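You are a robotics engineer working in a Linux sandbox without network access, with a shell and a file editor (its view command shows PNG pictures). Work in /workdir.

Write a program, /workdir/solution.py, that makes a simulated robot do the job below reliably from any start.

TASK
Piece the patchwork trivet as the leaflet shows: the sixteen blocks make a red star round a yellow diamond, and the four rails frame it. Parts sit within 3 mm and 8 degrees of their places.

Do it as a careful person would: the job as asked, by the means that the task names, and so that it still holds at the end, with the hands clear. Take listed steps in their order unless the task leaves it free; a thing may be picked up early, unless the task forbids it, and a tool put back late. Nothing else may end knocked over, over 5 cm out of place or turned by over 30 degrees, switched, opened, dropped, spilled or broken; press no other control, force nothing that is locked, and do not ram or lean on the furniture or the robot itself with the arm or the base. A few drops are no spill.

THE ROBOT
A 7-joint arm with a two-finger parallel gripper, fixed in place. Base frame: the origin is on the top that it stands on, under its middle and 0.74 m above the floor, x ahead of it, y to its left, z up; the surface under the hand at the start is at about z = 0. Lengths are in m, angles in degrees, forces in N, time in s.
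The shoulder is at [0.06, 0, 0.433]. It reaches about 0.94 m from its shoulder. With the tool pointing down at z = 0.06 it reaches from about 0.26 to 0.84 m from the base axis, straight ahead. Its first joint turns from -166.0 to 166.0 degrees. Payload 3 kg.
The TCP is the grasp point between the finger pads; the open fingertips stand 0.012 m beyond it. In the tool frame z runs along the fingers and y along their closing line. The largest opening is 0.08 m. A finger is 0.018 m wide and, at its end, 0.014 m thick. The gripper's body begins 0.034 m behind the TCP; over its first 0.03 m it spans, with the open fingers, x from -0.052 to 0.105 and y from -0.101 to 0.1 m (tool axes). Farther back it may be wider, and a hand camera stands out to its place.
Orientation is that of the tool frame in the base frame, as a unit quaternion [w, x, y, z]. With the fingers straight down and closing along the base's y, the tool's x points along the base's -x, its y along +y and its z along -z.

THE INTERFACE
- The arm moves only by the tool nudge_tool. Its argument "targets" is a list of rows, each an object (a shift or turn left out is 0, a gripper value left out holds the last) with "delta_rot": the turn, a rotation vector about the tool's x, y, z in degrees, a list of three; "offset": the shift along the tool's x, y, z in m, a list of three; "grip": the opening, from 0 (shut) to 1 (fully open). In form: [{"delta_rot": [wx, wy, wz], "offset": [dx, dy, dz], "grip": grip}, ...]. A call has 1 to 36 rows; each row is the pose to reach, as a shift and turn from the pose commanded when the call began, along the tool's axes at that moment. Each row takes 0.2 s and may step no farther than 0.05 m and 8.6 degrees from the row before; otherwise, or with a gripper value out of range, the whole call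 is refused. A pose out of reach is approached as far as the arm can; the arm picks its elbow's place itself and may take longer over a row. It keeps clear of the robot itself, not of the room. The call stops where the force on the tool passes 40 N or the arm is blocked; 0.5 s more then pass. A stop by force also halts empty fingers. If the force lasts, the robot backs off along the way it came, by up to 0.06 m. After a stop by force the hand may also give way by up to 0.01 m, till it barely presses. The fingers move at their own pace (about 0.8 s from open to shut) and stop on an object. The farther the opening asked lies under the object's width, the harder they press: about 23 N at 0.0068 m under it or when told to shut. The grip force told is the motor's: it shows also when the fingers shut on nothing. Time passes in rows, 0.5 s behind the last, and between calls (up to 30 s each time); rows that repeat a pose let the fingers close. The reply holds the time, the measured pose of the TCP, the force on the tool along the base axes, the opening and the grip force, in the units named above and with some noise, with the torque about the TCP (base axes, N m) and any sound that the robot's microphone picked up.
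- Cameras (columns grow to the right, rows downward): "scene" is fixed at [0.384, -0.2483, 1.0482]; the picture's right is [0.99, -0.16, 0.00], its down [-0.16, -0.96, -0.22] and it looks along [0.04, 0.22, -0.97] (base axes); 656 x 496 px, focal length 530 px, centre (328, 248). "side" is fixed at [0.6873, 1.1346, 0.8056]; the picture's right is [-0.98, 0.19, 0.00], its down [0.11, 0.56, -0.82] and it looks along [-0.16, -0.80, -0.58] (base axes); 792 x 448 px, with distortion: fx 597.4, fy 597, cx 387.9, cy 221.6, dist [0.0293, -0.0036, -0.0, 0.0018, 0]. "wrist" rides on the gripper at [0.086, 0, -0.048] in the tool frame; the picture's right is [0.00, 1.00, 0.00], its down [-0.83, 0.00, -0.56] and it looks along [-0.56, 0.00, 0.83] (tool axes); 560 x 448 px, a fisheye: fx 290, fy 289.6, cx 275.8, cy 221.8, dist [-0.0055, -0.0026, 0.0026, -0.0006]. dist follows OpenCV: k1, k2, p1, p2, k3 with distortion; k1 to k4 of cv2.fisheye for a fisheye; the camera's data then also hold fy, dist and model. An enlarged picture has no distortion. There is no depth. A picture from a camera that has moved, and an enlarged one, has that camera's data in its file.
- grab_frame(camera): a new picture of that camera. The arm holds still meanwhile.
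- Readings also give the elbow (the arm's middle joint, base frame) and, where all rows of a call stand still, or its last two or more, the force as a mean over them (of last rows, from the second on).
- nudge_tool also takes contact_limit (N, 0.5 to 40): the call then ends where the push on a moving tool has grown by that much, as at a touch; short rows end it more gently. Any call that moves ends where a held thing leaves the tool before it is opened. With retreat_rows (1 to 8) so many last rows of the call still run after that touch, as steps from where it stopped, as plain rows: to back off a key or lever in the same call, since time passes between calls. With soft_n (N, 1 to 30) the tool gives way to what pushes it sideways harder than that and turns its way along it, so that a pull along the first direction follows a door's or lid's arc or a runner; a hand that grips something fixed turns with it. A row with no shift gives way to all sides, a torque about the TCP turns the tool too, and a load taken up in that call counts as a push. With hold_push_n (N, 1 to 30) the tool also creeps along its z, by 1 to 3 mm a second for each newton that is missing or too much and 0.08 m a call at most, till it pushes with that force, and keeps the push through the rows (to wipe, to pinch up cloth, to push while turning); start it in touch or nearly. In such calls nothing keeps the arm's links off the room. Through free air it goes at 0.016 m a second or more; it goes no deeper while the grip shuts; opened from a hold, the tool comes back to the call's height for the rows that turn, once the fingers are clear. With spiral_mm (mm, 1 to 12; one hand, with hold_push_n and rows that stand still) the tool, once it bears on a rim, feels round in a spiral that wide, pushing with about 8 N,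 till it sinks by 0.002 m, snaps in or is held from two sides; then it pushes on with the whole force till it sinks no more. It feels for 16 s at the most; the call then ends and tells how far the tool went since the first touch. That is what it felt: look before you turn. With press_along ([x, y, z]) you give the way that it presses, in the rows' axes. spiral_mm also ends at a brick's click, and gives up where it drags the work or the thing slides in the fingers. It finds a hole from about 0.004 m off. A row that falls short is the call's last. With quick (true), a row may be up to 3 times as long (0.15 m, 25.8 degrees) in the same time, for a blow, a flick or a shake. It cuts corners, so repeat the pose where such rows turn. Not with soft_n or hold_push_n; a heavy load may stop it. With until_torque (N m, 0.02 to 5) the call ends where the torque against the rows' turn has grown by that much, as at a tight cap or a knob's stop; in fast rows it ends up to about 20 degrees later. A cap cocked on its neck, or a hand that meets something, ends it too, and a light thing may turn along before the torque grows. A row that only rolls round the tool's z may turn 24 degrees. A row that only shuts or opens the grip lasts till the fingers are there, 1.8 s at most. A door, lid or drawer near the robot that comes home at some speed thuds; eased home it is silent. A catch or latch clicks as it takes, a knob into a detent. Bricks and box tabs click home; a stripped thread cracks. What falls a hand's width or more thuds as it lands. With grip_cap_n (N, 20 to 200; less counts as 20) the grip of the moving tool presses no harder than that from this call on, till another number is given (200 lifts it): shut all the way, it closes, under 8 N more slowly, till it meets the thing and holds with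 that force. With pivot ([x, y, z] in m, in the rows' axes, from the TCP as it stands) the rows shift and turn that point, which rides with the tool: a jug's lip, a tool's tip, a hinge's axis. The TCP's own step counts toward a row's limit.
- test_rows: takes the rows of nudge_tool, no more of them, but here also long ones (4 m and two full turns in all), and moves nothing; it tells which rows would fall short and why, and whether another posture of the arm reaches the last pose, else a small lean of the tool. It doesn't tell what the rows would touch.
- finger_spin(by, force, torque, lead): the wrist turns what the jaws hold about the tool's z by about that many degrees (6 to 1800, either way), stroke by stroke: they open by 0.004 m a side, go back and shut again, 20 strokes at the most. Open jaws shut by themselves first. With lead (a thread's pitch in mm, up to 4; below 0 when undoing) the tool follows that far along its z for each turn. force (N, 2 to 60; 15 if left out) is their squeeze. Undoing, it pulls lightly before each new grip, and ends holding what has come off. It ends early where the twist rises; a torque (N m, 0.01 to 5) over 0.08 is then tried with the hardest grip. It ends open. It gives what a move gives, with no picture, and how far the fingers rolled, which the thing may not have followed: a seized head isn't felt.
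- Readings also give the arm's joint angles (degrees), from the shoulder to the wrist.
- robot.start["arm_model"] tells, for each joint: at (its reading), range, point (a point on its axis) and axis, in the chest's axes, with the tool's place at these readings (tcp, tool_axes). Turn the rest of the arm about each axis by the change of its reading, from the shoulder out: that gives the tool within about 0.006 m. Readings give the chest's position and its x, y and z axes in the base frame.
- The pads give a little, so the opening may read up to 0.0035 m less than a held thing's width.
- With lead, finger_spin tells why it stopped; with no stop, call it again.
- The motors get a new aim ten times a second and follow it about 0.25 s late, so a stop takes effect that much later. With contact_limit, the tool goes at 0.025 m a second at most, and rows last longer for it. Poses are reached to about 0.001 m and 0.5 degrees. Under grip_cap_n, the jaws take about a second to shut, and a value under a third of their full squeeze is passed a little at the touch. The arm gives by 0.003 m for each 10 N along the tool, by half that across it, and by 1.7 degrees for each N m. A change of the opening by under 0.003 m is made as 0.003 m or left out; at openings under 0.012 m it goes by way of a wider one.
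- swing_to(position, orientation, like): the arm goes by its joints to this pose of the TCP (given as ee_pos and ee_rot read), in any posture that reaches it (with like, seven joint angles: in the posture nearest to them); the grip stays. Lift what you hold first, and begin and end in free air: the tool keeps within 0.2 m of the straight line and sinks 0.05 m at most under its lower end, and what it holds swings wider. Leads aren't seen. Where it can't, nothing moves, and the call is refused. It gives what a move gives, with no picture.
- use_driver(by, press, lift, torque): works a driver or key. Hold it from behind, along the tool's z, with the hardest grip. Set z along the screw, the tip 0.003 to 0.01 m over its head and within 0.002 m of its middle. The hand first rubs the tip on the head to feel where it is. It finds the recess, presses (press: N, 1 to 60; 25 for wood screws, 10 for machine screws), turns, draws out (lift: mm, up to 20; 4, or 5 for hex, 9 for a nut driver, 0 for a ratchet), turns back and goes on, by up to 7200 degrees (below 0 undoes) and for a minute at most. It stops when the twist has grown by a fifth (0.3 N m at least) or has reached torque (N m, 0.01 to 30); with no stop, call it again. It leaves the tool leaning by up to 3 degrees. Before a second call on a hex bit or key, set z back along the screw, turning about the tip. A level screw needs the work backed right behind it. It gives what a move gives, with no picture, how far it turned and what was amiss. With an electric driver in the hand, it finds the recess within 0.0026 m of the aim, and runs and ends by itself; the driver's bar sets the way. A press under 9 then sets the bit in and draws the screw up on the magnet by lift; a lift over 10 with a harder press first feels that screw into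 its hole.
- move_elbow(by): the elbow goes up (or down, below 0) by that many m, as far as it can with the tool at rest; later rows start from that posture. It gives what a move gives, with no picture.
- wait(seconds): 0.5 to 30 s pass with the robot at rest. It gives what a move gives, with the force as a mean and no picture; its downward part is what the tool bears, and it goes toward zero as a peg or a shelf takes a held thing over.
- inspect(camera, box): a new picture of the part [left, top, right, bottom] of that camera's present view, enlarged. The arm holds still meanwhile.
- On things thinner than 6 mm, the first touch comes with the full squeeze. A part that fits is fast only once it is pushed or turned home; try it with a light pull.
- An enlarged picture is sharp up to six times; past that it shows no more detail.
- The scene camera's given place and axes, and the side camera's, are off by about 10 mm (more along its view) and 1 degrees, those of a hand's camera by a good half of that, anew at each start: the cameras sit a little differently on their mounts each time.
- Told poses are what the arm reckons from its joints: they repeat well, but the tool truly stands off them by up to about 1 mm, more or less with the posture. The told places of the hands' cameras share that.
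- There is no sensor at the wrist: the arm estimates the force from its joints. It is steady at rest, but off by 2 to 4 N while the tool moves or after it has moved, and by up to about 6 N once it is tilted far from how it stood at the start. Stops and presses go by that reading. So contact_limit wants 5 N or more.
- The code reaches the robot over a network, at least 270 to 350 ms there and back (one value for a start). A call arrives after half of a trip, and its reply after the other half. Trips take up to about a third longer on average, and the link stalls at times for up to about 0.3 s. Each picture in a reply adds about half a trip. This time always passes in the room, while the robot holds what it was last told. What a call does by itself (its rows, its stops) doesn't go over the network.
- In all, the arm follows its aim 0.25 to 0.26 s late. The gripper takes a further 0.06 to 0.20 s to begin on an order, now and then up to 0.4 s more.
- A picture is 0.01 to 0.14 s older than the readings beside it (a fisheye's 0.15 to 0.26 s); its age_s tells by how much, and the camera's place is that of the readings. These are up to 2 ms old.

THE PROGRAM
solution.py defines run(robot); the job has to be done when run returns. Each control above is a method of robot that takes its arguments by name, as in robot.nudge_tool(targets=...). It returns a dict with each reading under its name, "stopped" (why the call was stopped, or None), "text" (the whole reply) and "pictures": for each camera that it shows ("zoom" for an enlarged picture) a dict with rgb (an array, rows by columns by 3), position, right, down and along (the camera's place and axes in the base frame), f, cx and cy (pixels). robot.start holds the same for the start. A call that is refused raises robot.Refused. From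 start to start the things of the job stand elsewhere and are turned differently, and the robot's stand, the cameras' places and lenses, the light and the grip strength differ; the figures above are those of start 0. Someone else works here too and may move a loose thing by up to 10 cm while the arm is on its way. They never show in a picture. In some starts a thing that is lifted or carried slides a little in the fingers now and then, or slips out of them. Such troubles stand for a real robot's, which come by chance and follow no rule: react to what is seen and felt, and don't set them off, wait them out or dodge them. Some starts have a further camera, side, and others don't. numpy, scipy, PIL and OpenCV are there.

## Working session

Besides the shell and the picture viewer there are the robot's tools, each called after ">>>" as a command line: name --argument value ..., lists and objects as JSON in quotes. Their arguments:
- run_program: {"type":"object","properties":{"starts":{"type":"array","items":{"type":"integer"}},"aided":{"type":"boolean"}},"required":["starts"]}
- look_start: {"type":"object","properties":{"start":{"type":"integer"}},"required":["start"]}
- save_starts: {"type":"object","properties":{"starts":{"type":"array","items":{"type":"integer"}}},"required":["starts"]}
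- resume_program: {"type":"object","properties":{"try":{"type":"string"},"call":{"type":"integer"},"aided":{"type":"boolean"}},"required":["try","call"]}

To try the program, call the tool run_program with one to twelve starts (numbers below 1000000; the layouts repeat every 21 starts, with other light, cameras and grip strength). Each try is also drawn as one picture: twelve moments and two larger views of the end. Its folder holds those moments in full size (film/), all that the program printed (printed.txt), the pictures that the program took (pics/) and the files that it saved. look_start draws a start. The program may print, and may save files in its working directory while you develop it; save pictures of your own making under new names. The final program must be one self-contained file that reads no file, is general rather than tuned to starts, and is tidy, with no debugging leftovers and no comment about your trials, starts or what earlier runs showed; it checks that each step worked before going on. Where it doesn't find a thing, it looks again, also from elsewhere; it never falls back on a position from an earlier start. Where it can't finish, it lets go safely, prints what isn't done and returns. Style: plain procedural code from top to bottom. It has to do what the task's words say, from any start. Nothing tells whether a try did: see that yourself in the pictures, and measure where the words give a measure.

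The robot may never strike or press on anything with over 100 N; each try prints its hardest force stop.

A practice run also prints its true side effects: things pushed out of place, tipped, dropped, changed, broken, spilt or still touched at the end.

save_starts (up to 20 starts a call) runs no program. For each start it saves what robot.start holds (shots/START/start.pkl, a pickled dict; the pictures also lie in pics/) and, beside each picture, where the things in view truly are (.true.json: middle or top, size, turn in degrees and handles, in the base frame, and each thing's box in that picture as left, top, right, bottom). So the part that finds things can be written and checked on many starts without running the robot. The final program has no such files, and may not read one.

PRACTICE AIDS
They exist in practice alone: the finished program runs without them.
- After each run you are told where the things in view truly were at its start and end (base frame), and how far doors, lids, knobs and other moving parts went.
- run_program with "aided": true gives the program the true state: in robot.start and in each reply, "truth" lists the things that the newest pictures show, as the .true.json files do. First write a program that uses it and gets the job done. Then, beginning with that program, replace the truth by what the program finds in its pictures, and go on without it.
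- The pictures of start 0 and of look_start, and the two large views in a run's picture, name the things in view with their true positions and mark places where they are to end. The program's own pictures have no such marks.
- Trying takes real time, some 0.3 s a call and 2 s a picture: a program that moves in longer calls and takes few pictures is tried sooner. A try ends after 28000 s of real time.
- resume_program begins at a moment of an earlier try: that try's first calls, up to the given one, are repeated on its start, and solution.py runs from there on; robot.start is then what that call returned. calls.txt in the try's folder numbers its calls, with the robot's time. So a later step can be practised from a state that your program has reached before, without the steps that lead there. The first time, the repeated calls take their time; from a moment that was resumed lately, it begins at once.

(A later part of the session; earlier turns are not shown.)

```bash
cd /workdir && cat src/g_survey.py src/h_job.py
```

```text
# ---------------------------------------------------------------- getting to know the table

SWEEP_RADIUS, SWEEP_HEIGHT, SWEEP_END = 0.47, 0.36, 100  # beyond that azimuth a post stands on the plate


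def sweep_to(angle):
    """Go to a high pose at this azimuth, the camera looking almost straight down. Returns whether the arm got there."""
    return go_to_best([hand_pose(polar(SWEEP_RADIUS, angle, SWEEP_HEIGHT), angle + 270, 25)], 0)


def find_board_roughly():
    """Find the board in the scene camera's picture or else from above; the arm ends high up."""
    move(raised(S["hand"], max(0.0, SWEEP_HEIGHT - S["hand"][2, 3])), step=0.04)
    view = make_view(S["robot"].grab_frame(camera="scene")["pictures"]["scene"], 0)
    view["usable"] = np.ones(view["rgb"].shape[:2], np.uint8)
    board, score = spot_board(view, (0.4, 0.05), 0.4, range(0, 90, 6))
    for angle in (10, 50, -30, 90, -70):
        if score < 0.65 and sweep_to(angle):
            board, score = spot_board(look(), S["hand"][:2, 3], 0.3, range(0, 90, 6))
    if score < 0.65:
        raise RuntimeError("the board is nowhere to be seen")
    return board


def sweep(middle):
    """Overlapping views from above, along an arc across the board's azimuth."""
    angles = np.arange(min(middle + 60, SWEEP_END), middle - 75, -10)
    views = [look() for angle in angles[::-1 if azimuth(S["hand"][:3, 3]) < middle else 1] if sweep_to(angle)]
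    if len(views) < 5:
        raise RuntimeError("cannot get above the table")
    return views


def best_board(views, near):
    """The board's pose from the one of the views that is closest to it."""
    view = min(views, key=lambda v: np.linalg.norm(v["told"][:2, 3] - near[:2, 3]))
    board, _ = spot_board(view, near[:2, 3], 0.1, range(0, 90, 3))
    return levelled(fit_board(view, board, (0.008, 0.004, 0.003), (0.01, 0.01, 0.01, 1, 1, 4))[0], S["level"])


def tip_height(hand):
    """Height of the fingertips' lowest edge."""
    return carry(hand, [(-0.009, 0, TIP), (0.009, 0, TIP)])[:, 2].min()


def touch_down(lowest, force=7):
    """Feel straight down, the fingertips going no lower than given. The height at which they touch, or None."""
    touched = feel(raised(S["hand"], lowest - tip_height(S["hand"])), force)
    return tip_height(S["hand"]) if touched else None


def view_board_all_round():
    """Close views of the board from several sides, and its pose in each."""
    views, boards = [], []
    for turn, aside, distance in ((270, 0.06, 0.2), (350, 0, 0.24), (270, -0.07, 0.28), (180, 0.07, 0.24), (100, 0, 0.24), (180, -0.06, 0.18)):
        centre = S["board"][:3, 3]
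        choices = [(change, farther) for change in (0, -15, 15, -30) for farther in (0, 0.05, 0.1, 0.18)]
        hands = [viewing_pose(centre, azimuth(centre) + turn + change, 0, distance + farther) @ pose((0, aside, 0)) for change, farther in choices]
        if go_to_best(hands, np.array([abs(change) / 20 + farther * 10 for change, farther in choices])):
            view = look(centre, 0.14)
            board, score = spot_board(view, centre, 0.12, yaw_of(S["board"]) + np.arange(-30, 31, 2))
            board, share = fit_board(view, board, (0.006, 0.003, 0.002, 0.0015), (0.01, 0.01, 0.01, 2, 2, 3))
            if score > 0.3 and share > 0.55:
                views.append(view)
                boards.append(board)
                S["board"] = levelled(board, S["level"])
    return views, boards


def feel_level():
    """Measure the height of the board's face by a touch between its pegs."""
    set_grip(0)
    for attempt in range(3):
        above = S["board"][:3, 3] + (0, 0, 0.05)
        if go_to_best([hand_pose(above, yaw_of(S["board"]) + turn) for turn in range(0, 360, 90)], 0) and board_is_there(look()):
            feel(raised(S["hand"], -0.028), step=0.005)
            height = touch_down(S["level"] - 0.008)
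            move(raised(S["hand"], 0.06))
            if height is not None and abs(height - S["level"]) < 0.004:
                S["level"] = height
                return
        find_board_again()


def calibrate():
    """Measure how the camera sits on the hand. The views must agree, which they do only if the board has stayed put."""
    for attempt in range(4):
        views, boards = view_board_all_round()
        if len(views) < 4:
            continue
        mount, board, error = solve_mount(views, boards)
        if error < 0.0009:
            boards = [view["told"] @ mount @ inverse(camera_of(view)) @ T for view, T in zip(views, boards)]
            S.update(mount=mount, board=board, calibrated=True)
            feel_level()
            S["mount"] = solve_mount(views, boards)[0]
            return find_board_again()
    raise RuntimeError("the views of the board do not agree")


def begin(robot):
    start = robot.start
    lens = make_view(start["pictures"]["wrist"], start["grip_width"])
    S.clear()
    S.update(robot=robot, lens=lens, shift=lens["hand"][:3, 3] - start["ee_pos"], mount=np.eye(4), calibrated=False,
             level=BOARD_THICK, seats=seats(), parts=[], held=None, shunned=[], slid=np.zeros(3))
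    load_arm(start)
    note(start)


def face_leaflet():
    """Turn the board's frame so that its top is the side on which the leaflet stands."""
    frames = [S["board"] @ spin(turn) for turn in range(0, 360, 90)]
    beyond = [(x, 0.27, 0.12) for x in (-0.06, 0, 0.06)]
    S["board"] = min(frames, key=lambda T: tall_distance(carry(T, beyond)).mean())


def list_parts(views):
    S["parts"] = agreed_parts([part for view in views for part in find_parts(view, view["told"][:3, 3], 0.5)])


def survey():
    """Map the table, calibrate the camera and list the loose parts."""
    board = find_board_roughly()
    views = sweep(azimuth(board[:3, 3]))
    S["board"] = S["board as mapped"] = best_board(views, board)
    build_map(views)
    calibrate()
    for view in views:
        view.pop("usable", None)
    build_map(views)
    face_leaflet()
    list_parts(views)


# ---------------------------------------------------------------- looking again

def view_from_above(point, distance, half, unlike=None):
    """A picture of what lies round the point, from the handiest side (another than the yaw unlike), or None."""
    choices = [(yaw, lean, farther) for yaw in range(0, 360, 30) for lean in (0, 20) for farther in (0, 0.08)]
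    hands = np.array([viewing_pose(point, yaw, lean, distance + farther) for yaw, lean, farther in choices])
    costs = np.array([(20 - lean) / 60 + farther * 10 for _, lean, farther in choices])
    costs += [0 if in_sight(carry(hand, CAMERA_AT), point) else 5 for hand in hands]
    if unlike is not None:
        costs += 3 * (abs(wrap(yaw_of(hands) - unlike)) < 60)
    return look(point, half) if go_to_best(hands, costs) else None


def held_boxes(view):
    return [box_of(S["held"]["kind"], view["hand"] @ S["held"]["at"])] if S["held"] else []


def board_is_there(view):
    """Check the board's pose against a picture, and take up small changes."""
    board, share = fit_board(view, S["board"], (0.003, 0.0015), (0.0008, 0.0008, 0.0007, 0.1, 0.1, 0.25), held_boxes(view))
    if share < 0.55 or apart(board, S["board"]) > 0.002:
        return False
    S["board"] = levelled(board, S["level"])
    return True


def find_board_again():
    """Look for the board from above until two pictures in a row agree on it."""
    yaw, sure = None, False
    for attempt in range(6):
        view = view_from_above(S["board"][:3, 3], 0.22 if sure else 0.28, 0.16 if sure else 0.26, yaw)
        if view is None:
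            break
        yaw = yaw_of(view["hand"])
        if sure and board_is_there(view):
            return
        board, score = spot_board(view, S["board"][:3, 3], 0.13, yaw_of(S["board"]) + np.arange(-36, 37, 3))
        board, share = fit_board(view, board, (0.007, 0.004, 0.002, 0.0015), (0.006, 0.006, 0.0006, 0.1, 0.1, 3), held_boxes(view))
        sure = score > 0.25 and share > 0.55
        if sure:
            S["board"] = levelled(board, S["level"])
    raise RuntimeError("the board is lost")


def count_loose(*kinds):
    return sum(part["kind"] in kinds for part in S["parts"])


def search_near(point, *kinds):
    """Look round a point, from up to three sides, until a part of these kinds or an upside-down block turns up."""
    point, yaw = np.array([point[0], point[1], S["level"]]), None
    before = count_loose(*kinds, "blank")
    for distance in (0.26, 0.22, 0.28):
        view = view_from_above(point, distance, 0.24 if "rail" in kinds else 0.17, yaw)
        if view is not None:
            yaw = yaw_of(view["hand"])
            remember(find_parts(view, point, 0.2))
        if count_loose(*kinds, "blank") > before:
            return


def search_everywhere(kind):
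    """Sweep the table anew, then look more closely at the board and round the robot's stand."""
    find_board_again()
    centre = S["board"][:3, 3]
    list_parts(sweep(azimuth(centre)))
    for point in [centre] + [polar(0.24, azimuth(centre) + angle, 0) for angle in (-55, -20, -85, 30)]:
        if not count_loose(kind, "blank"):
            search_near(point, kind)


# ---------------------------------------------------------------- picking

def grasp(turn, along, lean, depth):
    """A hand pose in a part's frame: the fingertips' lowest edge is depth under its top and along from its middle."""
    hand = hand_pose((0, 0, 0), 0, lean)
    edge = carry(hand, (-0.009 * np.clip(lean / 30, -1, 1), 0, TIP))
    return spin(turn) @ pose((along - edge[0], 0, -depth - tip_height(hand))) @ hand


def fine_grasps(kind):
    """Shallow grasps, from which a part can be let down beside its neighbours: poses and costs, by turn and variant."""
    if kind == "rail":
        turns, shifts, depth = (0, 180), (0, 0.02, 0.04, 0.06), 0.007
    else:
        turns, shifts, depth = (0, 90, 180, 270), (0, -0.009, 0.009), 0.0055
    variants = [(along, lean) for along in shifts for lean in (0, -12, 12, 25, 40)]
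    hands = [[grasp(turn, along, lean, depth + abs(lean) * 4e-5) for along, lean in variants] for turn in turns]
    return np.array(hands), np.array([[abs(along) / max(shifts) + abs(lean) / 8 for along, lean in variants]] * len(turns))


def coarse_grasps(kind):
    """Grasps at any lean, and for blocks at any turn, to bring a part out of an awkward place."""
    turns, shifts = ((0, 180), np.arange(-0.08, 0.09, 0.02)) if kind == "rail" else (range(0, 360, 15), (0, -0.007, 0.007, -0.014, 0.014))
    choices = [(turn, along, lean, depth) for turn in turns for along in shifts for lean in (0, -12, 15, 30, 40, 50, 57)
               for depth in (0.009, 0.006) if turn % 90 == 0 or abs(along) < 0.01]
    costs = [1.5 * (turn % 45 > 0) + 1.0 * (turn % 90 > 0) + 0.6 * abs(along) / max(shifts) + abs(lean) / 60 + 0.5 * (depth < 0.008)
             for turn, along, lean, depth in choices]
    return np.array([grasp(*choice) for choice in choices]), np.array(costs)


def turning_grasps():
    """Grasps by a block's near end with the hand leaning far over, from which it can be stood on an edge."""
    return np.array([grasp(turn, -0.01, 50, 0.009) for turn in range(0, 360, 90)]), np.zeros(4)


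def grip_widths(kind, hands):
    """How wide a part is along the closing line, for hand poses in its frame."""
    return 2 * np.abs(hands[:, :2, 1]) @ half_size(kind)[:2]


def plan_pick(part, grasps, costs):
    """The best way to take the part with one of the grasps, or None."""
    kind, at = part["kind"], part["at"]
    if tilt_of(at) < 2.5:
        at = levelled(at, at[2, 3])
    grasps, costs = grasps[np.isfinite(costs)], costs[np.isfinite(costs)]
    hands, widths = at @ grasps, grip_widths(kind, grasps)
    load = carry_all(inverse(grasps), part_points(kind, np.eye(4)))
    outward = pose(np.array(polar(0.06, azimuth(at[:3, 3]), 0.038)) - (SHOULDER[0], 0, 0))
    hovers = ((0, raised(hands, 0.055)), (0.4, outward @ hands), (0.5, raised(hands, 0.025) @ pose((0, 0, -0.05))))
    best = None
    for (hover_cost, hover), (gap_cost, gap) in itertools.product(hovers, ((0, 0.012), (0.6, 0.006))):
        worth = np.flatnonzero(costs + hover_cost + gap_cost < (best["cost"] if best else np.inf))
        if not len(worth):
            continue
        ways = np.stack([hover, raised(hands, 0.022), hands], 1)[worth]
        awkward, joints = rate_ways(ways, widths[worth] + gap, load[worth], part)
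        total = awkward + costs[worth] + hover_cost + gap_cost + np.abs(joints - S["joints"]).max(1) / 300
        k = total.argmin()
        if total[k] < (best["cost"] if best else np.inf):
            best = {"cost": total[k], "way": ways[k], "joints": joints[k], "at": at, "width": widths[worth[k]], "gap": gap}
    return best


def nearly_at(hand):
    step = inverse(S["hand"]) @ hand
    return np.linalg.norm(step[:3, 3]) < 0.025 and np.linalg.norm(rotation_of(step)) < 22


def in_reach(way):
    return "would fall short" not in S["robot"].test_rows(targets=rows_through(way, 0.02))


def look_at_part(part):
    """Measure the part and its neighbours from close by. Returns whether it is where it was thought to be."""
    kind, point = part["kind"], part["at"][:3, 3]
    view = look(point, 0.13 if kind == "rail" else 0.075)
    sightings = find_parts(view, point, 0.09)
    own = [seen for seen in sightings if seen["kind"] == kind and apart(seen["at"], part["at"]) < 0.018]
    own = own[0] if own else measure_part(view, kind, part["at"])
    remember(sightings)
    if own:
        part.update(own)
    return bool(own)


def look_again_for(part):
    forget(part)
    search_near(part["at"][:3, 3], part["kind"])


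def holding():
    return S["opening"] > 0.012


def hover_over(part, grasps, costs):
    """Bring the shut fingers above the part and measure it from there. Returns the plan for taking it, or None."""
    if S["opening"] > 0.003:
        set_grip(0)
    looked = False
    for attempt in range(5):
        plan = plan_pick(part, grasps, costs)
        if plan is None:
            return None
        if looked and nearly_at(plan["way"][0]):
            if in_reach(plan["way"]):
                return plan
            S["shunned"].append(plan["way"][-1])
            continue
        S["shunned"].append(plan["way"][-1])
        if not nearly_at(plan["way"][0]):
            travel(plan["way"][0], plan["joints"])
        looked = look_at_part(part)
        if not looked:
            look_again_for(part)
            return None
        S["shunned"].pop()
    return None


def close_on(part, plan):
    """Feel for the part's top, as a picture tells its height too roughly, then grip it. Returns whether that worked."""
    hover, low, hand = plan["way"]
    in_hand = inverse(hand) @ plan["at"]
    depth = -tip_height(inverse(in_hand))
    if move(hover, low, raised(hand, depth + 0.006)) or not feel(raised(hand, depth - 0.007)):
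        return False
    part["at"] = along_sight(plan["at"], part["eye"], tip_height(inverse(plan["at"]) @ S["hand"]))
    hand = part["at"] @ inverse(in_hand)
    move(raised(hand, depth + 0.004))
    set_grip(plan["width"] + plan["gap"])
    if feel(hand, step=0.003) and S["hand"][2, 3] > hand[2, 3] + 0.0015:
        return False
    if set_grip(0) or not 2 * half_size(part["kind"])[1] - 0.004 < S["opening"] < plan["width"] + 0.003:
        set_grip(plan["width"] + plan["gap"])
        return False
    in_hand[[0, 2], 3] = (inverse(S["hand"]) @ part["at"])[[0, 2], 3]
    S["held"] = {"kind": part["kind"], "at": in_hand}
    forget(part)
    return True


def pick(part, grasps, costs):
    """Take the part with the best of the grasps. Returns whether the hand now holds it."""
    plan = hover_over(part, grasps, costs)
    if plan is None:
        return False
    hover, low, hand = plan["way"]
    taken = close_on(part, plan)
    stopped = move(raised(S["hand"], low[2, 3] - S["hand"][2, 3]), hover, step=0.012)
    if not stopped and not nearly_at(hover):
        stopped = move(hover, step=0.012)
    if stopped or taken and not holding():
        raise RuntimeError(stopped or "the part slipped out")
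    if not taken:
        S["shunned"].append(hand)
        find_board_again()
        look_again_for(part)
    return taken


def measure_grip():
    """Measure how the part sits in the fingers, as it may have slid. Returns whether it is fit to be seated so."""
    kind, in_hand = S["held"]["kind"], S["held"]["at"]
    view = look(carry(S["hand"], (0.05 if kind == "rail" else 0.01, 0, 0.008)), 0.05)
    spread = (0.004, 0.0004, 0.003, 0.3, 3, 0.6) if abs(in_hand[1, 1]) > 0.7 else (0.0004, 0.004, 0.003, 3, 0.3, 0.6)
    best = 0.6, None
    for pitch in (0, -10, 10, -22, 22, -36, 36):
        for x, z in itertools.product((0, -0.006, 0.006, -0.012, 0.012), (0, 0.003)):
            guess = pose((x, 0, z + 0.01), (0, pitch, 0)) @ pose((0, 0, -0.01)) @ in_hand
            T, share = fit_part(view, kind, view["hand"] @ guess, (0.004, 0.003, 0.002, 0.001), spread)
            if share > best[0] + 0.02:
                best = share, inverse(view["hand"]) @ T
        if best[0] > 0.68:
            break
    if best[1] is None:
        return False
    S["held"]["at"] = best[1]
    return tilt_of(best[1] @ inverse(in_hand)) < 6 and tip_height(inverse(best[1])) < -0.0012


# ---------------------------------------------------------------- setting a part aside, to take it anew

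def mapped_surface(points):
    """For each set of points: the height under them if it is all flat and low (else nan), and that of its highest bump."""
    heights = S["heights"][map_cell(points)]
    least, low, middle, high, most = np.percentile(heights, (0, 10, 50, 90, 100), axis=-1)
    return np.where((least > -0.015) & (most < 0.016) & (high - low < 0.005), middle, np.nan), most - middle


def free_places(kind):
    """Poses on the table with room all round for a part, the handiest first, and their costs."""
    hx, hy, _ = half_size(kind)
    ticks = np.arange(-0.45, 0.46, 0.025)
    spots = np.stack(np.meshgrid(ticks, ticks, [0]), -1).reshape(-1, 3) + S["board"][:3, 3]
    spots = spots[(radius_of(spots) > 0.31) & (radius_of(spots) < 0.68)]
    places = np.array([pose(spot, (0, 0, turn)) for spot in spots for turn in range(0, 360, 30)])
    around = carry_all(places, box_points((-hx - 0.024, -hy - 0.024, 0), (hx + 0.024, hy + 0.024, 0), 0.012))
    room = np.minimum(low_distance(around, board_boxes(S["board"]) + loose_boxes()), tall_distance(around) - 0.05).min(1)
    places[:, 2, 3], bump = mapped_surface(around)
    costs = 4 * abs(radius_of(places[:, :3, 3]) - 0.45) + 300 * np.maximum(bump - 0.003, 0)
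    costs += sum(weight * np.linalg.norm(places[:, :2, 3] - T[:2, 3], axis=1) for weight, T in ((3, S["board"]), (2, S["hand"])))
    free = np.flatnonzero(np.isfinite(places[:, 2, 3]) & (room > 0.004))
    free = free[np.argsort(costs[free])[:500]]
    return places[free], costs[free]


def lower_till_touch():
    """Lower the held part until it rests on something."""
    lowest = carry(S["hand"], held_points())[:, 2].min()
    touched = feel(raised(S["hand"], min(0.0, 0.014 - lowest)), step=0.005) or feel(raised(S["hand"], -0.035))
    if not touched or not holding():
        raise RuntimeError("the part could not be set down")


def lower_at_free_place(pitches, then=()):
    """Rest the held part on a free place, pitched by the first of the angles that leaves the hand room.

    There must also be room for the hand to lean by each of the angles in then.
    """
    places, costs = free_places(S["held"]["kind"])
    for pitch in pitches if len(places) else ():
        hands = places @ inverse(S["held"]["at"]) @ pose(turn=(0, -pitch, 0))
        points = carry_all(hands, held_points())
        hands[:, :3, 3] += places[:, :3, 3] - np.column_stack([points[..., :2].mean(1), points[..., 2].min(1)])
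        ways = np.stack([raised(hands, 0.055), raised(hands, 0.02), hands] + [hands @ pose(turn=(0, lean, 0)) for lean in then], 1)
        awkward, joints = rate_ways(ways, S["opening"], held_points())
        best = (awkward + costs + np.abs(joints - S["joints"]).max(1) / 200).argmin()
        if np.isfinite(awkward[best]):
            travel(ways[best, 0], joints[best])
            lower_till_touch()
            return
    raise RuntimeError("there is no room to set the part down")


def release():
    """Open the fingers a little. Returns where the part was."""
    at = S["hand"] @ S["held"]["at"]
    set_grip(S["opening"] + 0.012)
    S["held"] = None
    return at


def set_aside(pitches=(0, 10, -10, 20, -20, 30, -30, 40, -40, 50, -50)):
    """Put the held part down where there is room on all sides, and see how it lies."""
    kind = S["held"]["kind"]
    lower_at_free_place(pitches)
    at = release()
    move(raised(S["hand"], 0.055))
    if abs(pitches[0]) > 90:
        search_near(at[:3, 3], "red", "blue", "cream")
    else:
        top = part_points(kind, at)[:, 2].min() + half_size(kind)[2]
        S["parts"].append({"kind": kind, "at": levelled(at, top), "doubt": 1.0})


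def turn_over():
    """Stand the held, upside-down block on an edge, grip it anew leaning the other way, and lay it down face up."""
    lower_at_free_place((88, 84, 80), then=(25, 50, 70))
    at = release()
    middle = carry(at, (0, 0, -BLOCK_THICK / 2))
    stopped = move(hand_pose(middle + (0, 0, 0.014), yaw_of(S["hand"]), 35), step=0.005, contact_limit=12) or set_grip(0)
    if stopped or not holding():
        raise RuntimeError("the block did not stay on its edge")
    S["held"] = {"kind": "blank", "at": inverse(S["hand"]) @ at}
    move(raised(S["hand"], 0.045), step=0.012)
    set_aside((170, 160, 150, 140, 130))


def move_out(part):
    """Take the part in any way that works and set it down in the open, face up if possible. Returns whether there was a way."""
    if part["kind"] == "blank" and plan_pick(part, *turning_grasps()):
        if pick(part, *turning_grasps()):
            turn_over()
        return True
    grasps, costs = coarse_grasps(part["kind"])
    if not plan_pick(part, grasps, costs):
        return False
    if pick(part, grasps, costs):
        set_aside()
    return True
```

```bash
cd /workdir && cat src/i_seat.py; cat dev/shim.py; cat dev/lib.py; cat dev/t50.py; cat dev/t39.py; cat dev/sum.sh
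```

```text
# ---------------------------------------------------------------- room at a seat

def seating_ways(seat, board, grasps):
    """For hand poses in the part's frame: the ways down to where the fingertips just clear the neighbours' tops."""
    ways = []
    for hand in board @ seat["at"] @ grasps:
        depth = board[2, 3] + seat["at"][2, 3] - tip_height(hand)
        ways.append([raised(hand, height) for height in (0.036, 0.022 if seat["kind"] == "rail" else 0.019, depth + 0.0008)])
    return np.array(ways)


def rate_seating(seat, board, grasps):
    load = carry_all(inverse(grasps), part_points(seat["kind"], np.eye(4)))
    return rate_ways(seating_ways(seat, board, grasps), grip_widths(seat["kind"], grasps) + 0.006, load, board=board)


def seating_costs(seat, board):
    """The fine grasps, each with what it costs to seat the part with it."""
    grasps, costs = fine_grasps(seat["kind"])
    costs = costs + rate_seating(seat, board, grasps.reshape(-1, 4, 4))[0].reshape(costs.shape)
    if len(like_turns(seat["kind"])) > 1:
        costs[:] = costs.min(0)
    return grasps.reshape(-1, 4, 4), costs.ravel()


def plan_slide(shift):
    """The best hand pose for drawing the board along by the two tall pegs at a corner, with its joint angles; or None."""
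    pegs = [at for at, size in free_pegs() if size == TALL_PEG]
    hands = [S["board"] @ hand_pose((*(a + b) / 2, TIP + 0.004), np.degrees(np.arctan2(*(a - b)[::-1])) + 90)
             for a, b in itertools.permutations(pegs, 2) if np.linalg.norm(a - b) < 0.05]
    if not hands:
        return None
    ways = np.stack([raised(hands, 0.04), hands], 1)
    awkward, joints = rate_ways(ways, PEG_GRIP + 0.01)
    awkward += rate_ways(pose(shift) @ ways, PEG_GRIP + 0.01, board=pose(shift) @ S["board"])[0]
    best = awkward.argmin()
    return (hands[best], joints[best]) if np.isfinite(awkward[best]) else None


def slide_board(shift, hand, joints):
    set_grip(PEG_GRIP + 0.01)
    travel(raised(hand, 0.04), joints)
    if not board_is_there(look()):
        return find_board_again()
    settle_at(raised(hand, 0.018))
    if not feel(hand, step=0.003) and not set_grip(PEG_GRIP - 0.008) and abs(S["opening"] - PEG_GRIP) < 0.004:
        feel(pose(shift) @ S["hand"], 18, 0.004)
        moved = (S["hand"] - hand)[:3, 3] * (1, 1, 0)
        S.update(board=pose(moved) @ S["board"], slid=S["slid"] + moved)
    set_grip(PEG_GRIP + 0.01)
    move(raised(S["hand"], 0.04))
    find_board_again()


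def make_room(needy):
    """Slide the board a little if that gives the hand more room at these seats, by 45 mm at most in all."""
    def awkwardness(seat, board):
        return np.clip(seating_costs(seat, board)[1].min() - 2, 0, 20)

    needy = sorted(needy, key=lambda seat: -awkwardness(seat, S["board"]))
    rim = box_points((-BOARD_HALF, -BOARD_HALF, 0), (BOARD_HALF, BOARD_HALF, 0), 0.01)
    best = sum(awkwardness(seat, S["board"]) for seat in needy) - 1, None
    for length, angle in itertools.product((0.015, 0.025, 0.035, 0.044), range(0, 360, 15)):
        shift = carry(spin(yaw_of(S["board"]) + angle), (length, 0, 0)) - S["slid"]
        board = pose(shift) @ S["board"]
        points = carry(board, rim)
        room = min(low_distance(points, loose_boxes()).min(), tall_distance(points).min() + 0.003, stand_distance(points).min())
        new = np.abs(carry(inverse(S["board as mapped"]), points)[:, :2]).max(1) > BOARD_HALF + 0.008
        cost = 40 * np.linalg.norm(shift) + min((S["heights"][map_cell(points[new])] > MAT_THICK * 0.6).sum() / 3, 6)
        for seat in needy:
            cost += awkwardness(seat, board) if room > 0.002 and cost < best[0] else np.inf
        if cost < best[0] and (plan := plan_slide(shift)):
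            best = cost, (shift, *plan)
    if best[1]:
        slide_board(*best[1])


# ---------------------------------------------------------------- choosing a part

def easiest(parts, grasps, costs, limit):
    """The part that is easiest to take, if any costs less than the limit."""
    best = None
    for part in parts:
        plan = plan_pick(part, grasps, costs)
        if plan and plan["cost"] < limit:
            best, limit = part, plan["cost"] - 0.3
        if limit < 1:
            break
    return best


def clear_the_way():
    """Move a part that lies on the board, or one by the robot's stand that the growing trivet would wall in."""
    for part in sorted(S["parts"], key=lambda part: radius_of(part["at"][:3, 3])):
        cramped = radius_of(part["at"][:3, 3]) < 0.2 and part.get("tries", 0) < 2
        if cramped:
            part["tries"] = part.get("tries", 0) + 1
            grasps, costs = fine_grasps(part["kind"])
            cramped = not easiest([part], grasps.reshape(-1, 4, 4), costs.ravel(), 3)
        if over_board(part["kind"], part["at"]):
            find_board_again()
            if "eye" in part and is_seated(part):
                forget(part)
                return True
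        if (cramped or over_board(part["kind"], part["at"])) and move_out(part):
            return True
    return False


def fetch(seat):
    """Take a part for the seat. One that cannot be taken suitably is first moved to where it can."""
    kind = seat["kind"]
    grasps, costs = seating_costs(seat, S["board"])
    needy = [other for other in S["seats"] if other is seat or other["kind"] == kind == "rail" and not other["filled"]]
    if seat.setdefault("slides", 0) < 3 and any(seating_costs(other, S["board"])[1].min() > 4 for other in needy):
        seat["slides"] += 1
        make_room(needy)
        grasps, costs = seating_costs(seat, S["board"])
    if not np.isfinite(costs.min()):
        raise RuntimeError("the hand has no room at the seat")
    if not count_loose(kind, "blank"):
        search_everywhere(kind)
    parts = sorted((part for part in S["parts"] if part["kind"] == kind), key=lambda part: apart(part["at"], S["board"]))
    costs = np.where(costs < costs.min() + 2.6, costs - costs.min(), np.inf)
    part = easiest(parts, grasps, costs, 5)
    if part:
        pick(part, grasps, costs)
        return
    parts += [part for part in S["parts"] if part["kind"] == "blank"]
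    crowd = [other for other in S["parts"] if any(0 < apart(other["at"], part["at"]) < 0.08 for part in parts)]
    if not any(move_out(part) for part in parts + crowd):
        for part in parts:
            forget(part)
        raise RuntimeError("no such part can be reached" if parts else "no such part is to be seen")


# ---------------------------------------------------------------- seating a part

def plan_seating(seat):
    """The best way to seat the part as it is held, and the joint angles at its start; None if there is none."""
    grasps = np.array([spin(turn) @ inverse(S["held"]["at"]) for turn in like_turns(seat["kind"])])
    awkward, joints = rate_seating(seat, S["board"], grasps)
    best = (awkward + np.abs(joints - S["joints"]).max(1) / 300).argmin()
    return (seating_ways(seat, S["board"], grasps)[best], joints[best]) if np.isfinite(awkward[best]) else None


def settle_at(hand):
    """Move to the pose and correct what is left over."""
    for attempt in range(4):
        stopped = move(hand)
        if stopped:
            raise RuntimeError(stopped)
        if apart(S["hand"], hand) < 0.0005 and abs(wrap(yaw_of(S["hand"]) - yaw_of(hand))) < 0.3:
            return


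def sink_swaying(height, radius):
    """Let the hand down to this height in small circles, so that a part finds its pegs."""
    shares = np.linspace(0, 1, 36)[1:]
    sway = radius * np.interp(shares, (0, 0.1, 0.75, 0.95), (0, 1, 1, 0)) * np.exp(10j * np.pi * shares)
    drop = (height - S["hand"][2, 3]) * shares
    return move(*(pose(shift) @ S["hand"] for shift in zip(sway.real, sway.imag, drop)), contact_limit=12)


def lower_onto_seat(seat):
    """Carry the part over its seat, measure both from there and let it down. Returns whether it got there."""
    looked, misses = False, 0
    for attempt in range(10):
        plan = plan_seating(seat)
        if plan is None:
            return False
        (hover, low, deepest), joints = plan
        if not nearly_at(hover):
            travel(hover, joints)
            looked = False
        if not looked:
            if not measure_grip():
                return False
            looked = board_is_there(look())
            if not looked:
                find_board_again()
            continue
        settle_at(low)
        if seat["kind"] == "rail" or misses:
            stopped = sink_swaying(deepest[2, 3], 0.0015)
        else:
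            stopped = feel(raised(S["hand"], deepest[2, 3] - S["hand"][2, 3]), 8, 0.003)
        if not holding() or not stopped or S["hand"][2, 3] < deepest[2, 3] + 0.001:
            return True
        move(hover)
        looked, misses = False, misses + 1
        if misses == 2:
            break
    return False


def press_home(seat):
    """Press on the part with the shut fingers; the height of the touch tells whether it is seated.

    One that has caught on its peg or on a neighbour is rubbed round until it drops.
    """
    top = S["level"] + seat["at"][2, 3]
    set_grip(0)
    feel(raised(S["hand"], top + 0.005 - tip_height(S["hand"])), step=0.005)
    height = touch_down(top - 0.004, 9)
    for radius in (0.003, 0.005):
        if height is not None and top + 0.0015 < height < top + 0.009:
            sink_swaying(S["hand"][2, 3] - 0.002, radius)
            move(raised(S["hand"], 0.005))
            height = touch_down(top - 0.004, 9)
    move(raised(S["hand"], 0.05))
    return height is not None and abs(height - top) < 0.0015


def let_go(seat):
    """Let the part drop home. Returns whether it sits there."""
    set_grip(2 * half_size(seat["kind"])[1] + 0.007)
    S["held"] = None
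    move(raised(S["hand"], 0.018))
    return press_home(seat)


def recover():
    """After trouble: get the hand up, and look for a part that it has lost."""
    note(S["robot"].wait(seconds=0.5))
    lost = S["held"] if not holding() else None
    if lost:
        S["held"] = None
    where = S["hand"][:3, 3].copy()
    if room_along([S["joints"], S["joints"]]) < 0 or where[2] < 0.06:
        move(raised(S["hand"], 0.03))
    if lost:
        search_near(where, lost["kind"])


def try_to_fill(seat):
    """One step towards filling the seat. Returns whether its part now sits there."""
    if S["held"]:
        measure_grip()
        set_aside()
    if clear_the_way():
        return False
    fetch(seat)
    if not S["held"]:
        return False
    if not lower_onto_seat(seat):
        set_aside()
        return False
    if let_go(seat):
        return True
    find_board_again()
    search_near((S["board"] @ seat["at"])[:3, 3], seat["kind"])
    return False


def fill(seat):
    """Bring a part to the seat, trying again after whatever goes wrong."""
    troubles, recovered = 0, True
    for attempt in range(24):
        try:
            if not recovered:
                recovered = True
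                recover()
            seat["filled"] = try_to_fill(seat)
        except (RuntimeError, S["robot"].Refused) as trouble:
            print(f"Trouble with a {seat['kind']} part: {trouble}")
            troubles, recovered = troubles + 1, False
        if seat["filled"] or troubles > 5:
            break
    S["shunned"].clear()


# ---------------------------------------------------------------- the job

def shows_part(view, seat):
    at = S["board"] @ seat["at"]
    if seat["kind"] == "rail":
        colour = colour_at(view, at, np.array([(x, 0, 0) for x in np.linspace(-0.06, 0.06, 9)]))
        return colour is not None and ratio(colour, 0, 1) > 0.03
    kind, seen = name_block(view, at)
    return kind == seat["kind"] and np.allclose(seen, at)


def check_trivet():
    """Look the trivet over, and feel where the pictures leave a doubt. A seat that fails counts as empty again."""
    doubtful, yaw = [seat for seat in S["seats"] if seat["filled"]], None
    for attempt in range(3):
        view = view_from_above(S["board"][:3, 3], 0.24, 0.16, yaw)
        if view is None or not board_is_there(view):
            find_board_again()
            continue
        doubtful, yaw = [seat for seat in doubtful if not shows_part(view, seat)], yaw_of(view["hand"])
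        if not doubtful:
            return
    for seat in doubtful:
        above = carry(S["board"] @ seat["at"], (0, 0.005 * (seat["kind"] == "rail"), 0.04))
        if go_to_best([hand_pose(above, yaw_of(S["board"]) + turn) for turn in range(0, 360, 90)], 0):
            seat["filled"] = press_home(seat)


def piece_trivet():
    survey()
    for attempt in range(3):
        for seat in S["seats"]:
            blocks_missing = any(not other["filled"] and other["kind"] != "rail" for other in S["seats"])
            if not seat["filled"] and not (seat["kind"] == "rail" and blocks_missing):
                fill(seat)
        if S["held"] and holding():
            set_aside()
        check_trivet()
        if all(seat["filled"] for seat in S["seats"]):
            return


def withdraw():
    """Put down whatever is still held, and take the hand up."""
    if S["held"] and holding():
        feel(raised(S["hand"], 0.003 - tip_height(S["hand"])), step=0.004)
        release()
    move(raised(S["hand"], max(0.0, 0.14 - S["hand"][2, 3])))


def run(robot):
    begin(robot)
    try:
        piece_trivet()
    except (RuntimeError, robot.Refused) as trouble:
        print(f"Giving up: {trouble}")
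    withdraw()
    missing = [f"{number} ({seat['kind']})" for number, seat in enumerate(S["seats"], 1) if not seat["filled"]]
    print("Not done: no part at seats " + ", ".join(missing) if missing else "The trivet is pieced.")


# ---- development shim
import pickle as _pk, time as _tm, traceback as _tb
np.set_printoptions(precision=1, suppress=True, linewidth=170)
_OUT = open('out.txt', 'w'); _LOG = []; _T0 = _tm.time()
def say(*a): print('%4.0f|%5.0f' % (_tm.time() - _T0, S.get('clock', 0)), *a, file=_OUT, flush=True)
def _p(T): return '(%.1f %.1f %.1f y%.1f t%.1f)' % (*(T[:3, 3] * 1000), yaw_of(T), tilt_of(T))
_note, _look, _travel = note, look, travel
def note(reply):
    r = _note(reply); S['clock'] = reply['clock']; S['force'] = reply['ft_force']
    if r and 'by as much as was asked' not in r: say('STOPPED', r[:200], _p(S['hand']), reply['ft_force'])
    if reply.get('sound'): say('SOUND', reply['sound'])
    return r
def _state():
    import copy
    return copy.deepcopy({k: S[k] for k in ('mount', 'level', 'seats', 'parts', 'held', 'board', 'calibrated', 'joints', 'hand', 'opening', 'shift') if k in S})
def look(*a):
    v = _look(*a); v['n'] = len(_LOG)
    _LOG.append(None)
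    with open('views.pkl', 'ab') as f:
        _pk.dump(dict(view={k: (cv2.imencode('.png', x)[1] if k == 'rgb' else x) for k, x in v.items()}, args=a, state=_state(), by=_tb.extract_stack()[-2].name), f)
    return v
def travel(goal, joints):
    t = _tm.time()
    try: _travel(goal, joints)
    except Exception as e:
        say('travel failed', e, _p(goal), joints.round()); raise
    if np.abs(S['joints'] - joints).max() > 15: say('posture differs', joints.round(), S['joints'].round())
def _wrap(name, before=None, after=None):
    f = globals()[name]
    def g(*a, **k):
        if before: say(name, before(*a, **k))
        try: r = f(*a, **k)
        except Exception as e:
            say(name, 'raised', repr(e)[:300]); raise
        if after: say(name, '->', after(r, *a, **k))
        return r
    globals()[name] = g
def _g(T): return '(%.1f %.1f %.1f r%s)' % (*(T[:3, 3] * 1000), rotation_of(pose(turn=(180, 0, 0)) @ T).round(1))
def _parts(): return ' '.join(p['kind'][:2] + '(%.0f %.0f %.0f)' % tuple(p['at'][:3, 3] * 1000) for p in S['parts'])
def _dump(name):
    import copy
    _pk.dump({k: v for k, v in S.items() if k != 'robot'}, open(name, 'wb'))
_wrap('survey', None, lambda r: (_dump('S.pkl'), _p(S['board']), '%.4f' % S['level'], len(S['parts']), _parts())[1:])
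_wrap('fill', lambda s: ('=========', [x is s for x in S['seats']].index(True), s['kind']))
_wrap('pick', lambda p, *a: (p['kind'], _p(p['at'])), lambda r, *a: (r, round(S['opening'], 4), _p(S['hand']), S['held'] and _g(S['held']['at'])))
_wrap('look_at_part', None, lambda r, p: (r, 'v%d' % (len(_LOG) - 1), _p(p['at']), '%.2f' % p['doubt']))
_wrap('measure_grip', lambda: _g(S['held']['at']), lambda r: (bool(r), 'v%d' % (len(_LOG) - 1), _g(S['held']['at'])))
_wrap('close_on', None, lambda r, p, plan: (r, _p(p['at'])))
_wrap('turn_over', lambda: '')
_wrap('move_out', lambda p: (p['kind'], _p(p['at'])))
_wrap('board_is_there', None, lambda r, v: (r, 'v%d' % v['n'], _p(S['board'])))
_wrap('lower_onto_seat', None, lambda r, s: (r, _p(S['hand']), S['held'] and _p(inverse(S['board'] @ s['at']) @ S['hand'] @ S['held']['at'])))
_wrap('touch_down', None, lambda r, *a: r and round(r * 1000, 1))
_wrap('let_go', None, lambda r, s: (r, 'v%d' % (len(_LOG) - 1)) if not r or s['kind']=='rail' else r)
_wrap('swing')
_wrap('sink_swaying', lambda h, r: (round(h * 1000, 1), r), lambda r, *a: (r and 'MISS', _p(S['hand']), S['force']))
_wrap('solve_mount', None, lambda r, *a: (len(a[0]), round(r[2] * 1000, 2)))
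_feel = feel
def feel(goal, *a, **k):
    r = _feel(goal, *a, **k)
    if r and _tb.extract_stack()[-2].name in ('lower_onto_seat', 'slide_board'): say('MISS', _p(goal), _p(S['hand']), S['force'])
    return r
_wrap('check_trivet', None, lambda r: ('v%d' % (len(_LOG) - 1), [int(s['filled']) for s in S['seats']]))
_wrap('set_aside', lambda *a: _p(S['hand']), lambda r, *a: (_p(S['hand']), S['parts'][-1]['kind'], _p(S['parts'][-1]['at'])))
_wrap('make_room', lambda s: [round(seating_costs(x, S['board'])[1].min(), 1) for x in s], lambda r, *a: _p(S['board']))
_wrap('slide_board', lambda s, h, j: (s * 1000, _p(h)))
_wrap('search_near', lambda p, *k: (k, np.array(p) * 1000), lambda r, p, *a: ('v%d' % (len(_LOG) - 1), [q['kind'] + _p(q['at']) for q in S['parts'] if apart(q['at'], pose(p)) < .13 and 'eye' in q][::-1][:3]))
_wrap('search_everywhere', lambda k: k, lambda r, *a: _parts())
_wrap('find_board_again', lambda: '', lambda r: _p(S['board']))
_wrap('recover', lambda: _p(S['hand']))
_wrap('fetch')
_run = run
def run(robot):
    try: _run(robot)
    except Exception:
        say(_tb.format_exc()); raise
    finally:
        _dump('Send.pkl')
    say('END')
import pickle,time,sys,json,glob
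sys.path.insert(0,'/workdir')
exec(''.join(open(f).read() for f in sorted(glob.glob('/workdir/src/[a-z]_*.py'))))
np.set_printoptions(precision=1,suppress=True,linewidth=200)
def _p(T): return '(%.1f %.1f %.1f y%.1f t%.1f)' % (*(T[:3, 3] * 1000), yaw_of(T), tilt_of(T))
def views_of(run):
    out=[]
    with open(glob.glob(f'/workdir/runs/{run}*/views.pkl')[0],'rb') as f:
        while True:
            try: e=pickle.load(f)
            except EOFError: return out
            out.append(e)
def load(e,state=True):
    v=dict(e['view']); v['rgb']=cv2.imdecode(v['rgb'],1)
    if state: S.update(e['state'])
    return v
def start(st):
    class R:
        start=pickle.load(open(f'/workdir/shots/{st%21}/start.pkl','rb'))
        Refused=KeyError
    begin(R)
def truth(st):
    T={}
    for f in glob.glob(f'/workdir/shots/{st%21}/pics/*.true.json'):
        for t in json.load(open(f))['things']: T[tuple(t['centre'])]=t
    return list(T.values())
def dots(im,v,P,c=(0,255,0),r=1):
    for u in project(v,P):
        if np.abs(u).max()<5000: cv2.circle(im,(int(round(u[0]*8)),int(round(u[1]*8))),r*6,c,-1,cv2.LINE_AA,3)
def wire(im,v,T,low,high,c=(0,255,0)):
    P=box_points(low,high,.002); P=P[(np.isclose(P,low)|np.isclose(P,high)).sum(1)>1]
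    dots(im,v,carry(T,P),c)
def show(ims,cols=3,name='a'):
    h=max(i.shape[0] for i in ims); w=max(i.shape[1] for i in ims)
    ims=[np.pad(i,((0,h-i.shape[0]),(0,w-i.shape[1]),(0,0))) for i in ims]+[np.zeros((h,w,3),np.uint8)]*(-len(ims)%cols)
    cv2.imwrite(f'/workdir/tmp/{name}.png',np.vstack([np.hstack(ims[i:i+cols]) for i in range(0,len(ims),cols)])[...,::-1])
exec(open('/workdir/dev/lib.py').read())
# in-hand views: the pose before (green), and the pose that measure_grip gives (magenta)
def _g(T): return '(%.1f %.1f %.1f r%s)' % (*(T[:3, 3] * 1000), rotation_of(pose(turn=(180, 0, 0)) @ T).round(1))
ims=[]
for arg in sys.argv[1:]:
    run,n=arg.split(':'); V=views_of(run); v=load(V[int(n)]); h=S['held']; before=h['at'].copy()
    look=lambda *a:v
    ok=measure_grip(); print(arg,_g(before),ok,_g(h['at']))
    c=project(v,carry(v['hand']@before,(0,0,0))).astype(int); x0,y0=max(c[0]-170,0),max(c[1]-170,0)
    im=cv2.resize(v['rgb'][y0:y0+280,x0:x0+340],None,fx=1.6,fy=1.6,interpolation=cv2.INTER_CUBIC)
    for T,col in ((before,(0,255,0)),(h['at'],(255,0,255))):
        for e,f,fl in (rail_model(v) if h['kind']=='rail' else block_model(v,h['kind']))(v['hand']@T):
            for u in project(v,carry(v['hand']@T,e[:,0])): cv2.circle(im,(int((u[0]-x0+.5)*1.6),int((u[1]-y0+.5)*1.6)),1,col,-1)
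    ims.append(im)
show(ims)
exec(open('/workdir/dev/lib.py').read())
def slide_board(shift,hand,joints):
    print('  slide',shift*1000,'in board',(inverse(S['board'])[:3,:3]@shift)*1000,_p(inverse(S['board'])@hand),joints); S['board']=pose(shift)@S['board']
for f in sys.argv[1:]:
    S.clear(); S.update(pickle.load(open(f,'rb'))); S.setdefault('board as mapped',S['board']); S.setdefault('slid',np.zeros(3)); S.setdefault('shunned',[])
    print(f)
    c=[]
    for s in S['seats']:
        if s['kind']=='rail':
            S['parts']=[p for p in S['parts'] if p['kind']=='rail']
        c.append(seating_costs(s,S['board'])[1].min()); s['filled']=s['kind']!='rail'
    print(np.array(c))
    needy=S['seats'][16:]
    if max(c[16:])>4:
        t=time.time(); make_room(needy); print('  ',np.array([seating_costs(s,S['board'])[1].min() for s in needy]),time.time()-t)
#!/bin/bash
# unusual events of a run
for d in /workdir/runs/$1*; do echo "## $d: $(grep -c '=====' $d/out.txt) fills, $(tail -1 $d/out.txt)"; 
awk '/=====/{h=$0; next} /MISS|raised|STOPPED|SOUND|False|search_|set_aside|make_room|slide|recover|find_board|failed|differs|Traceback|File|Error|check_trivet/{if(h!=""){print h; h=""} print}' $d/out.txt | cut -c1-${2:-170} | head -${3:-60}; done
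```

```bash
cd /workdir && dev/sum.sh 021_start26 200 70; grep -n -B12 -A6 'STOPPED' runs/021_start26/out.txt | cut -c1-260 | head -60
```

```text
## /workdir/runs/021_start26: 22 fills, 1154| 1189 END
  69|   89 find_board_again 
  75|   97 find_board_again -> (264.9 215.3 11.5 y7.0 t0.0)
  87|   97 fill ('=========', 0, 'cream')
 109|  128 set_aside (275.8 6.3 66.6 y179.6 t40.1)
 120|  141 set_aside -> ('(97.9 377.7 75.6 y-119.8 t39.7)', 'blue', '(90.2 365.1 14.6 y-119.9 t0.0)')
 337|  386 fill ('=========', 7, 'red')
 343|  395 close_on -> (False, '(34.4 429.8 16.3 y-130.5 t1.1)')
 344|  397 find_board_again 
 349|  402 find_board_again -> (265.2 215.4 11.5 y-83.1 t0.0)
 349|  402 search_near (('red',), array([ 34.4, 429.8,  16.3]))
 352|  406 search_near -> ('v47', ['red(113.0 481.1 16.0 y-135.4 t3.1)'])
 352|  406 pick -> (False, 0.0, '(35.9 430.2 189.0 y-89.9 t20.0)', None)
 422|  487 fill ('=========', 9, 'blue')
 440|  511 swing raised Refused('it found no way there; nothing moved')
 464|  537 fill ('=========', 10, 'blue')
 497|  578 STOPPED stopped in row 5: the force on the tool passed its limit at 49 N (the readings are from after the stop); the commanded pose is now the measured one (243.5 189.8 39.3 y-172.7 t12.8) 
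 532|  620 fill ('=========', 12, 'cream')
 556|  648 MISS (190.9 275.4 38.5 y-173.1 t1.1) (190.7 275.6 46.0 y-173.1 t1.1) [0.4, 0.6, -0.4]
 575|  661 sink_swaying -> ('MISS', '(191.6 275.8 44.4 y-173.3 t1.3)', [0.6, 0.0, -0.9])
 577|  663 lower_onto_seat -> (False, '(191.8 275.9 66.9 y-173.3 t0.8)', '(-0.2 0.7 35.6 y179.9 t0.2)')
 577|  663 set_aside (191.8 275.9 66.9 y-173.3 t0.8)
 588|  675 set_aside -> ('(92.3 366.8 78.8 y-150.0 t0.7)', 'cream', '(89.8 364.9 17.5 y120.1 t0.0)')
 622|  709 MISS (192.4 275.4 38.5 y7.1 t1.3) (192.4 275.4 46.1 y7.2 t1.3) [0.8, 0.6, -0.3]
 638|  721 sink_swaying -> ('MISS', '(192.9 276.3 45.4 y7.5 t1.1)', [1.0, 0.4, 0.4])
 640|  722 lower_onto_seat -> (False, '(192.5 275.8 71.9 y6.9 t1.3)', '(-0.0 0.2 36.1 y-90.2 t0.3)')
 640|  722 set_aside (192.5 275.8 71.9 y6.9 t1.3)
 649|  733 set_aside -> ('(93.5 366.3 77.4 y30.1 t1.2)', 'cream', '(90.1 365.2 11.5 y-150.0 t0.0)')
 681|  765 fill ('=========', 13, 'red')
 681|  765 make_room [np.float64(5.2)]
 682|  765 make_room -> (265.2 215.2 11.5 y-83.1 t0.0)
 687|  771 look_at_part -> (False, 'v78', '(425.4 515.3 19.5 y-179.2 t0.0)', '0.22')
 687|  771 search_near (('red',), array([425.4, 515.3,  19.5]))
 690|  776 search_near -> ('v79', ['red(425.0 514.9 22.0 y-179.2 t0.0)', 'cream(350.3 600.8 21.1 y88.5 t0.0)'])
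 690|  776 pick -> (False, 0.0, '(425.5 516.0 189.0 y-119.9 t20.0)', None)
 690|  776 make_room [np.float64(5.2)]
 691|  776 make_room -> (265.2 215.2 11.5 y-83.1 t0.0)
 734|  817 fill ('=========', 14, 'red')
 734|  817 make_room [np.float64(5.4)]
 735|  817 make_room -> (265.1 214.8 11.5 y-83.1 t0.0)
 741|  824 look_at_part -> (False, 'v83', '(153.1 619.2 20.9 y77.0 t0.0)', '0.22')
 741|  824 search_near (('red',), array([153.1, 619.2,  20.9]))
 743|  827 search_near -> ('v84', ['red(153.1 619.0 21.9 y76.9 t11.5)'])
 743|  827 pick -> (False, 0.0, '(153.0 620.2 189.4 y-89.9 t20.1)', None)
 743|  827 make_room [np.float64(5.4)]
 744|  827 make_room -> (265.1 214.8 11.5 y-83.1 t0.0)
 747|  831 look_at_part -> (False, 'v85', '(153.1 619.0 21.9 y76.9 t11.5)', '0.29')
 747|  831 search_near (('red',), array([153.1, 619. ,  21.9]))
 750|  834 search_near -> ('v86', ['red(153.0 619.2 21.8 y75.9 t14.8)'])
 750|  834 pick -> (False, 0.0, '(153.2 619.7 189.5 y-90.2 t20.0)', None)
 750|  834 make_room [np.float64(5.4)]
 751|  834 make_room -> (265.1 214.8 11.5 y-83.1 t0.0)
 755|  838 look_at_part -> (False, 'v87', '(153.0 619.2 21.8 y75.9 t14.8)', '0.28')
 755|  838 search_near (('red',), array([153. , 619.2,  21.8]))
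 758|  841 search_near -> ('v88', ['red(153.2 619.0 21.6 y76.9 t13.6)'])
 758|  841 pick -> (False, 0.0, '(153.0 619.5 189.4 y-89.9 t20.0)', None)
 806|  887 fill ('=========', 15, 'cream')
 806|  887 make_room [np.float64(5.4)]
 807|  887 make_room -> (264.8 214.9 11.5 y-83.2 t0.0)
 853|  931 fill ('=========', 16, 'rail')
 853|  931 make_room [np.float64(0.8), np.float64(0.9), np.float64(inf), np.float64(2.1)]
 855|  931 slide_board (array([-1.8, 14.9,  0. ]), '(336.6 319.4 27.5 y-106.8 t0.0)')
 889|  953 find_board_again 
 894|  958 find_board_again -> (264.7 229.2 11.5 y-82.4 t0.0)
 894|  958 make_room -> (264.7 229.2 11.5 y-82.4 t0.0)
 952| 1010 fill ('=========', 17, 'rail')
 952| 1010 make_room [np.float64(0.8), np.float64(inf), np.float64(2.0)]
 961| 1010 make_room -> (265.3 228.3 11.5 y-82.4 t0.0)
 970| 1026 posture differs [ -12.   30.    0.  160.    0.  -10. -194.] [  -9.   30.   -6.  160.  -16.  -10. -181.]
1021| 1066 fill ('=========', 18, 'rail')
1021| 1066 make_room [np.float64(inf), np.float64(2.0)]
133- 455|  528 lower_onto_seat -> (True, '(238.9 235.3 37.9 y7.2 t0.5)', '(0.4 -0.4 5.9 y0.3 t0.0)')
134- 461|  536 touch_down -> 25.3
135- 464|  537 let_go -> True
136- 464|  537 fill ('=========', 10, 'blue')
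137- 464|  537 pick ('blue', '(433.0 630.0 21.3 y-84.1 t0.0)')
138- 469|  544 look_at_part -> (True, 'v57', '(432.7 629.2 22.8 y-84.4 t0.0)', '0.16')
139- 477|  555 close_on -> (True, '(432.7 629.6 22.1 y-84.4 t0.0)')
140- 478|  557 pick -> (True, 0.0438, '(432.6 627.7 84.8 y-84.5 t11.7)', '(-2.6 0.0 7.3 r[ 0. 12. -0.])')
141- 485|  564 measure_grip (-2.6 0.0 7.3 r[ 0. 12. -0.])
142- 486|  564 measure_grip -> (True, 'v58', '(-2.7 -0.1 7.3 r[-0.1 12.4 -0. ])')
143- 487|  564 board_is_there -> (True, 'v59', '(264.9 215.2 11.5 y-83.0 t0.0)')
144- 492|  571 lower_onto_seat -> (True, '(244.0 189.4 40.2 y-172.7 t12.8)', '(-0.1 0.2 7.0 y0.2 t0.4)')
145: 497|  578 STOPPED stopped in row 5: the force on the tool passed its limit at 49 N (the readings are from after the stop); the commanded pose is now the measured one (243.5 189.8 39.3 y-172.7 t12.8) [1.0, -0.4, -0.3]
146- 497|  578 touch_down -> 25.6
147- 498|  580 let_go -> True
148- 498|  580 fill ('=========', 11, 'red')
149- 499|  580 pick ('red', '(273.9 599.4 22.4 y0.8 t0.0)')
150- 503|  586 look_at_part -> (True, 'v60', '(274.3 598.9 22.7 y0.3 t0.0)', '0.15')
151- 510|  597 close_on -> (True, '(274.3 599.0 22.5 y0.3 t0.0)')
```

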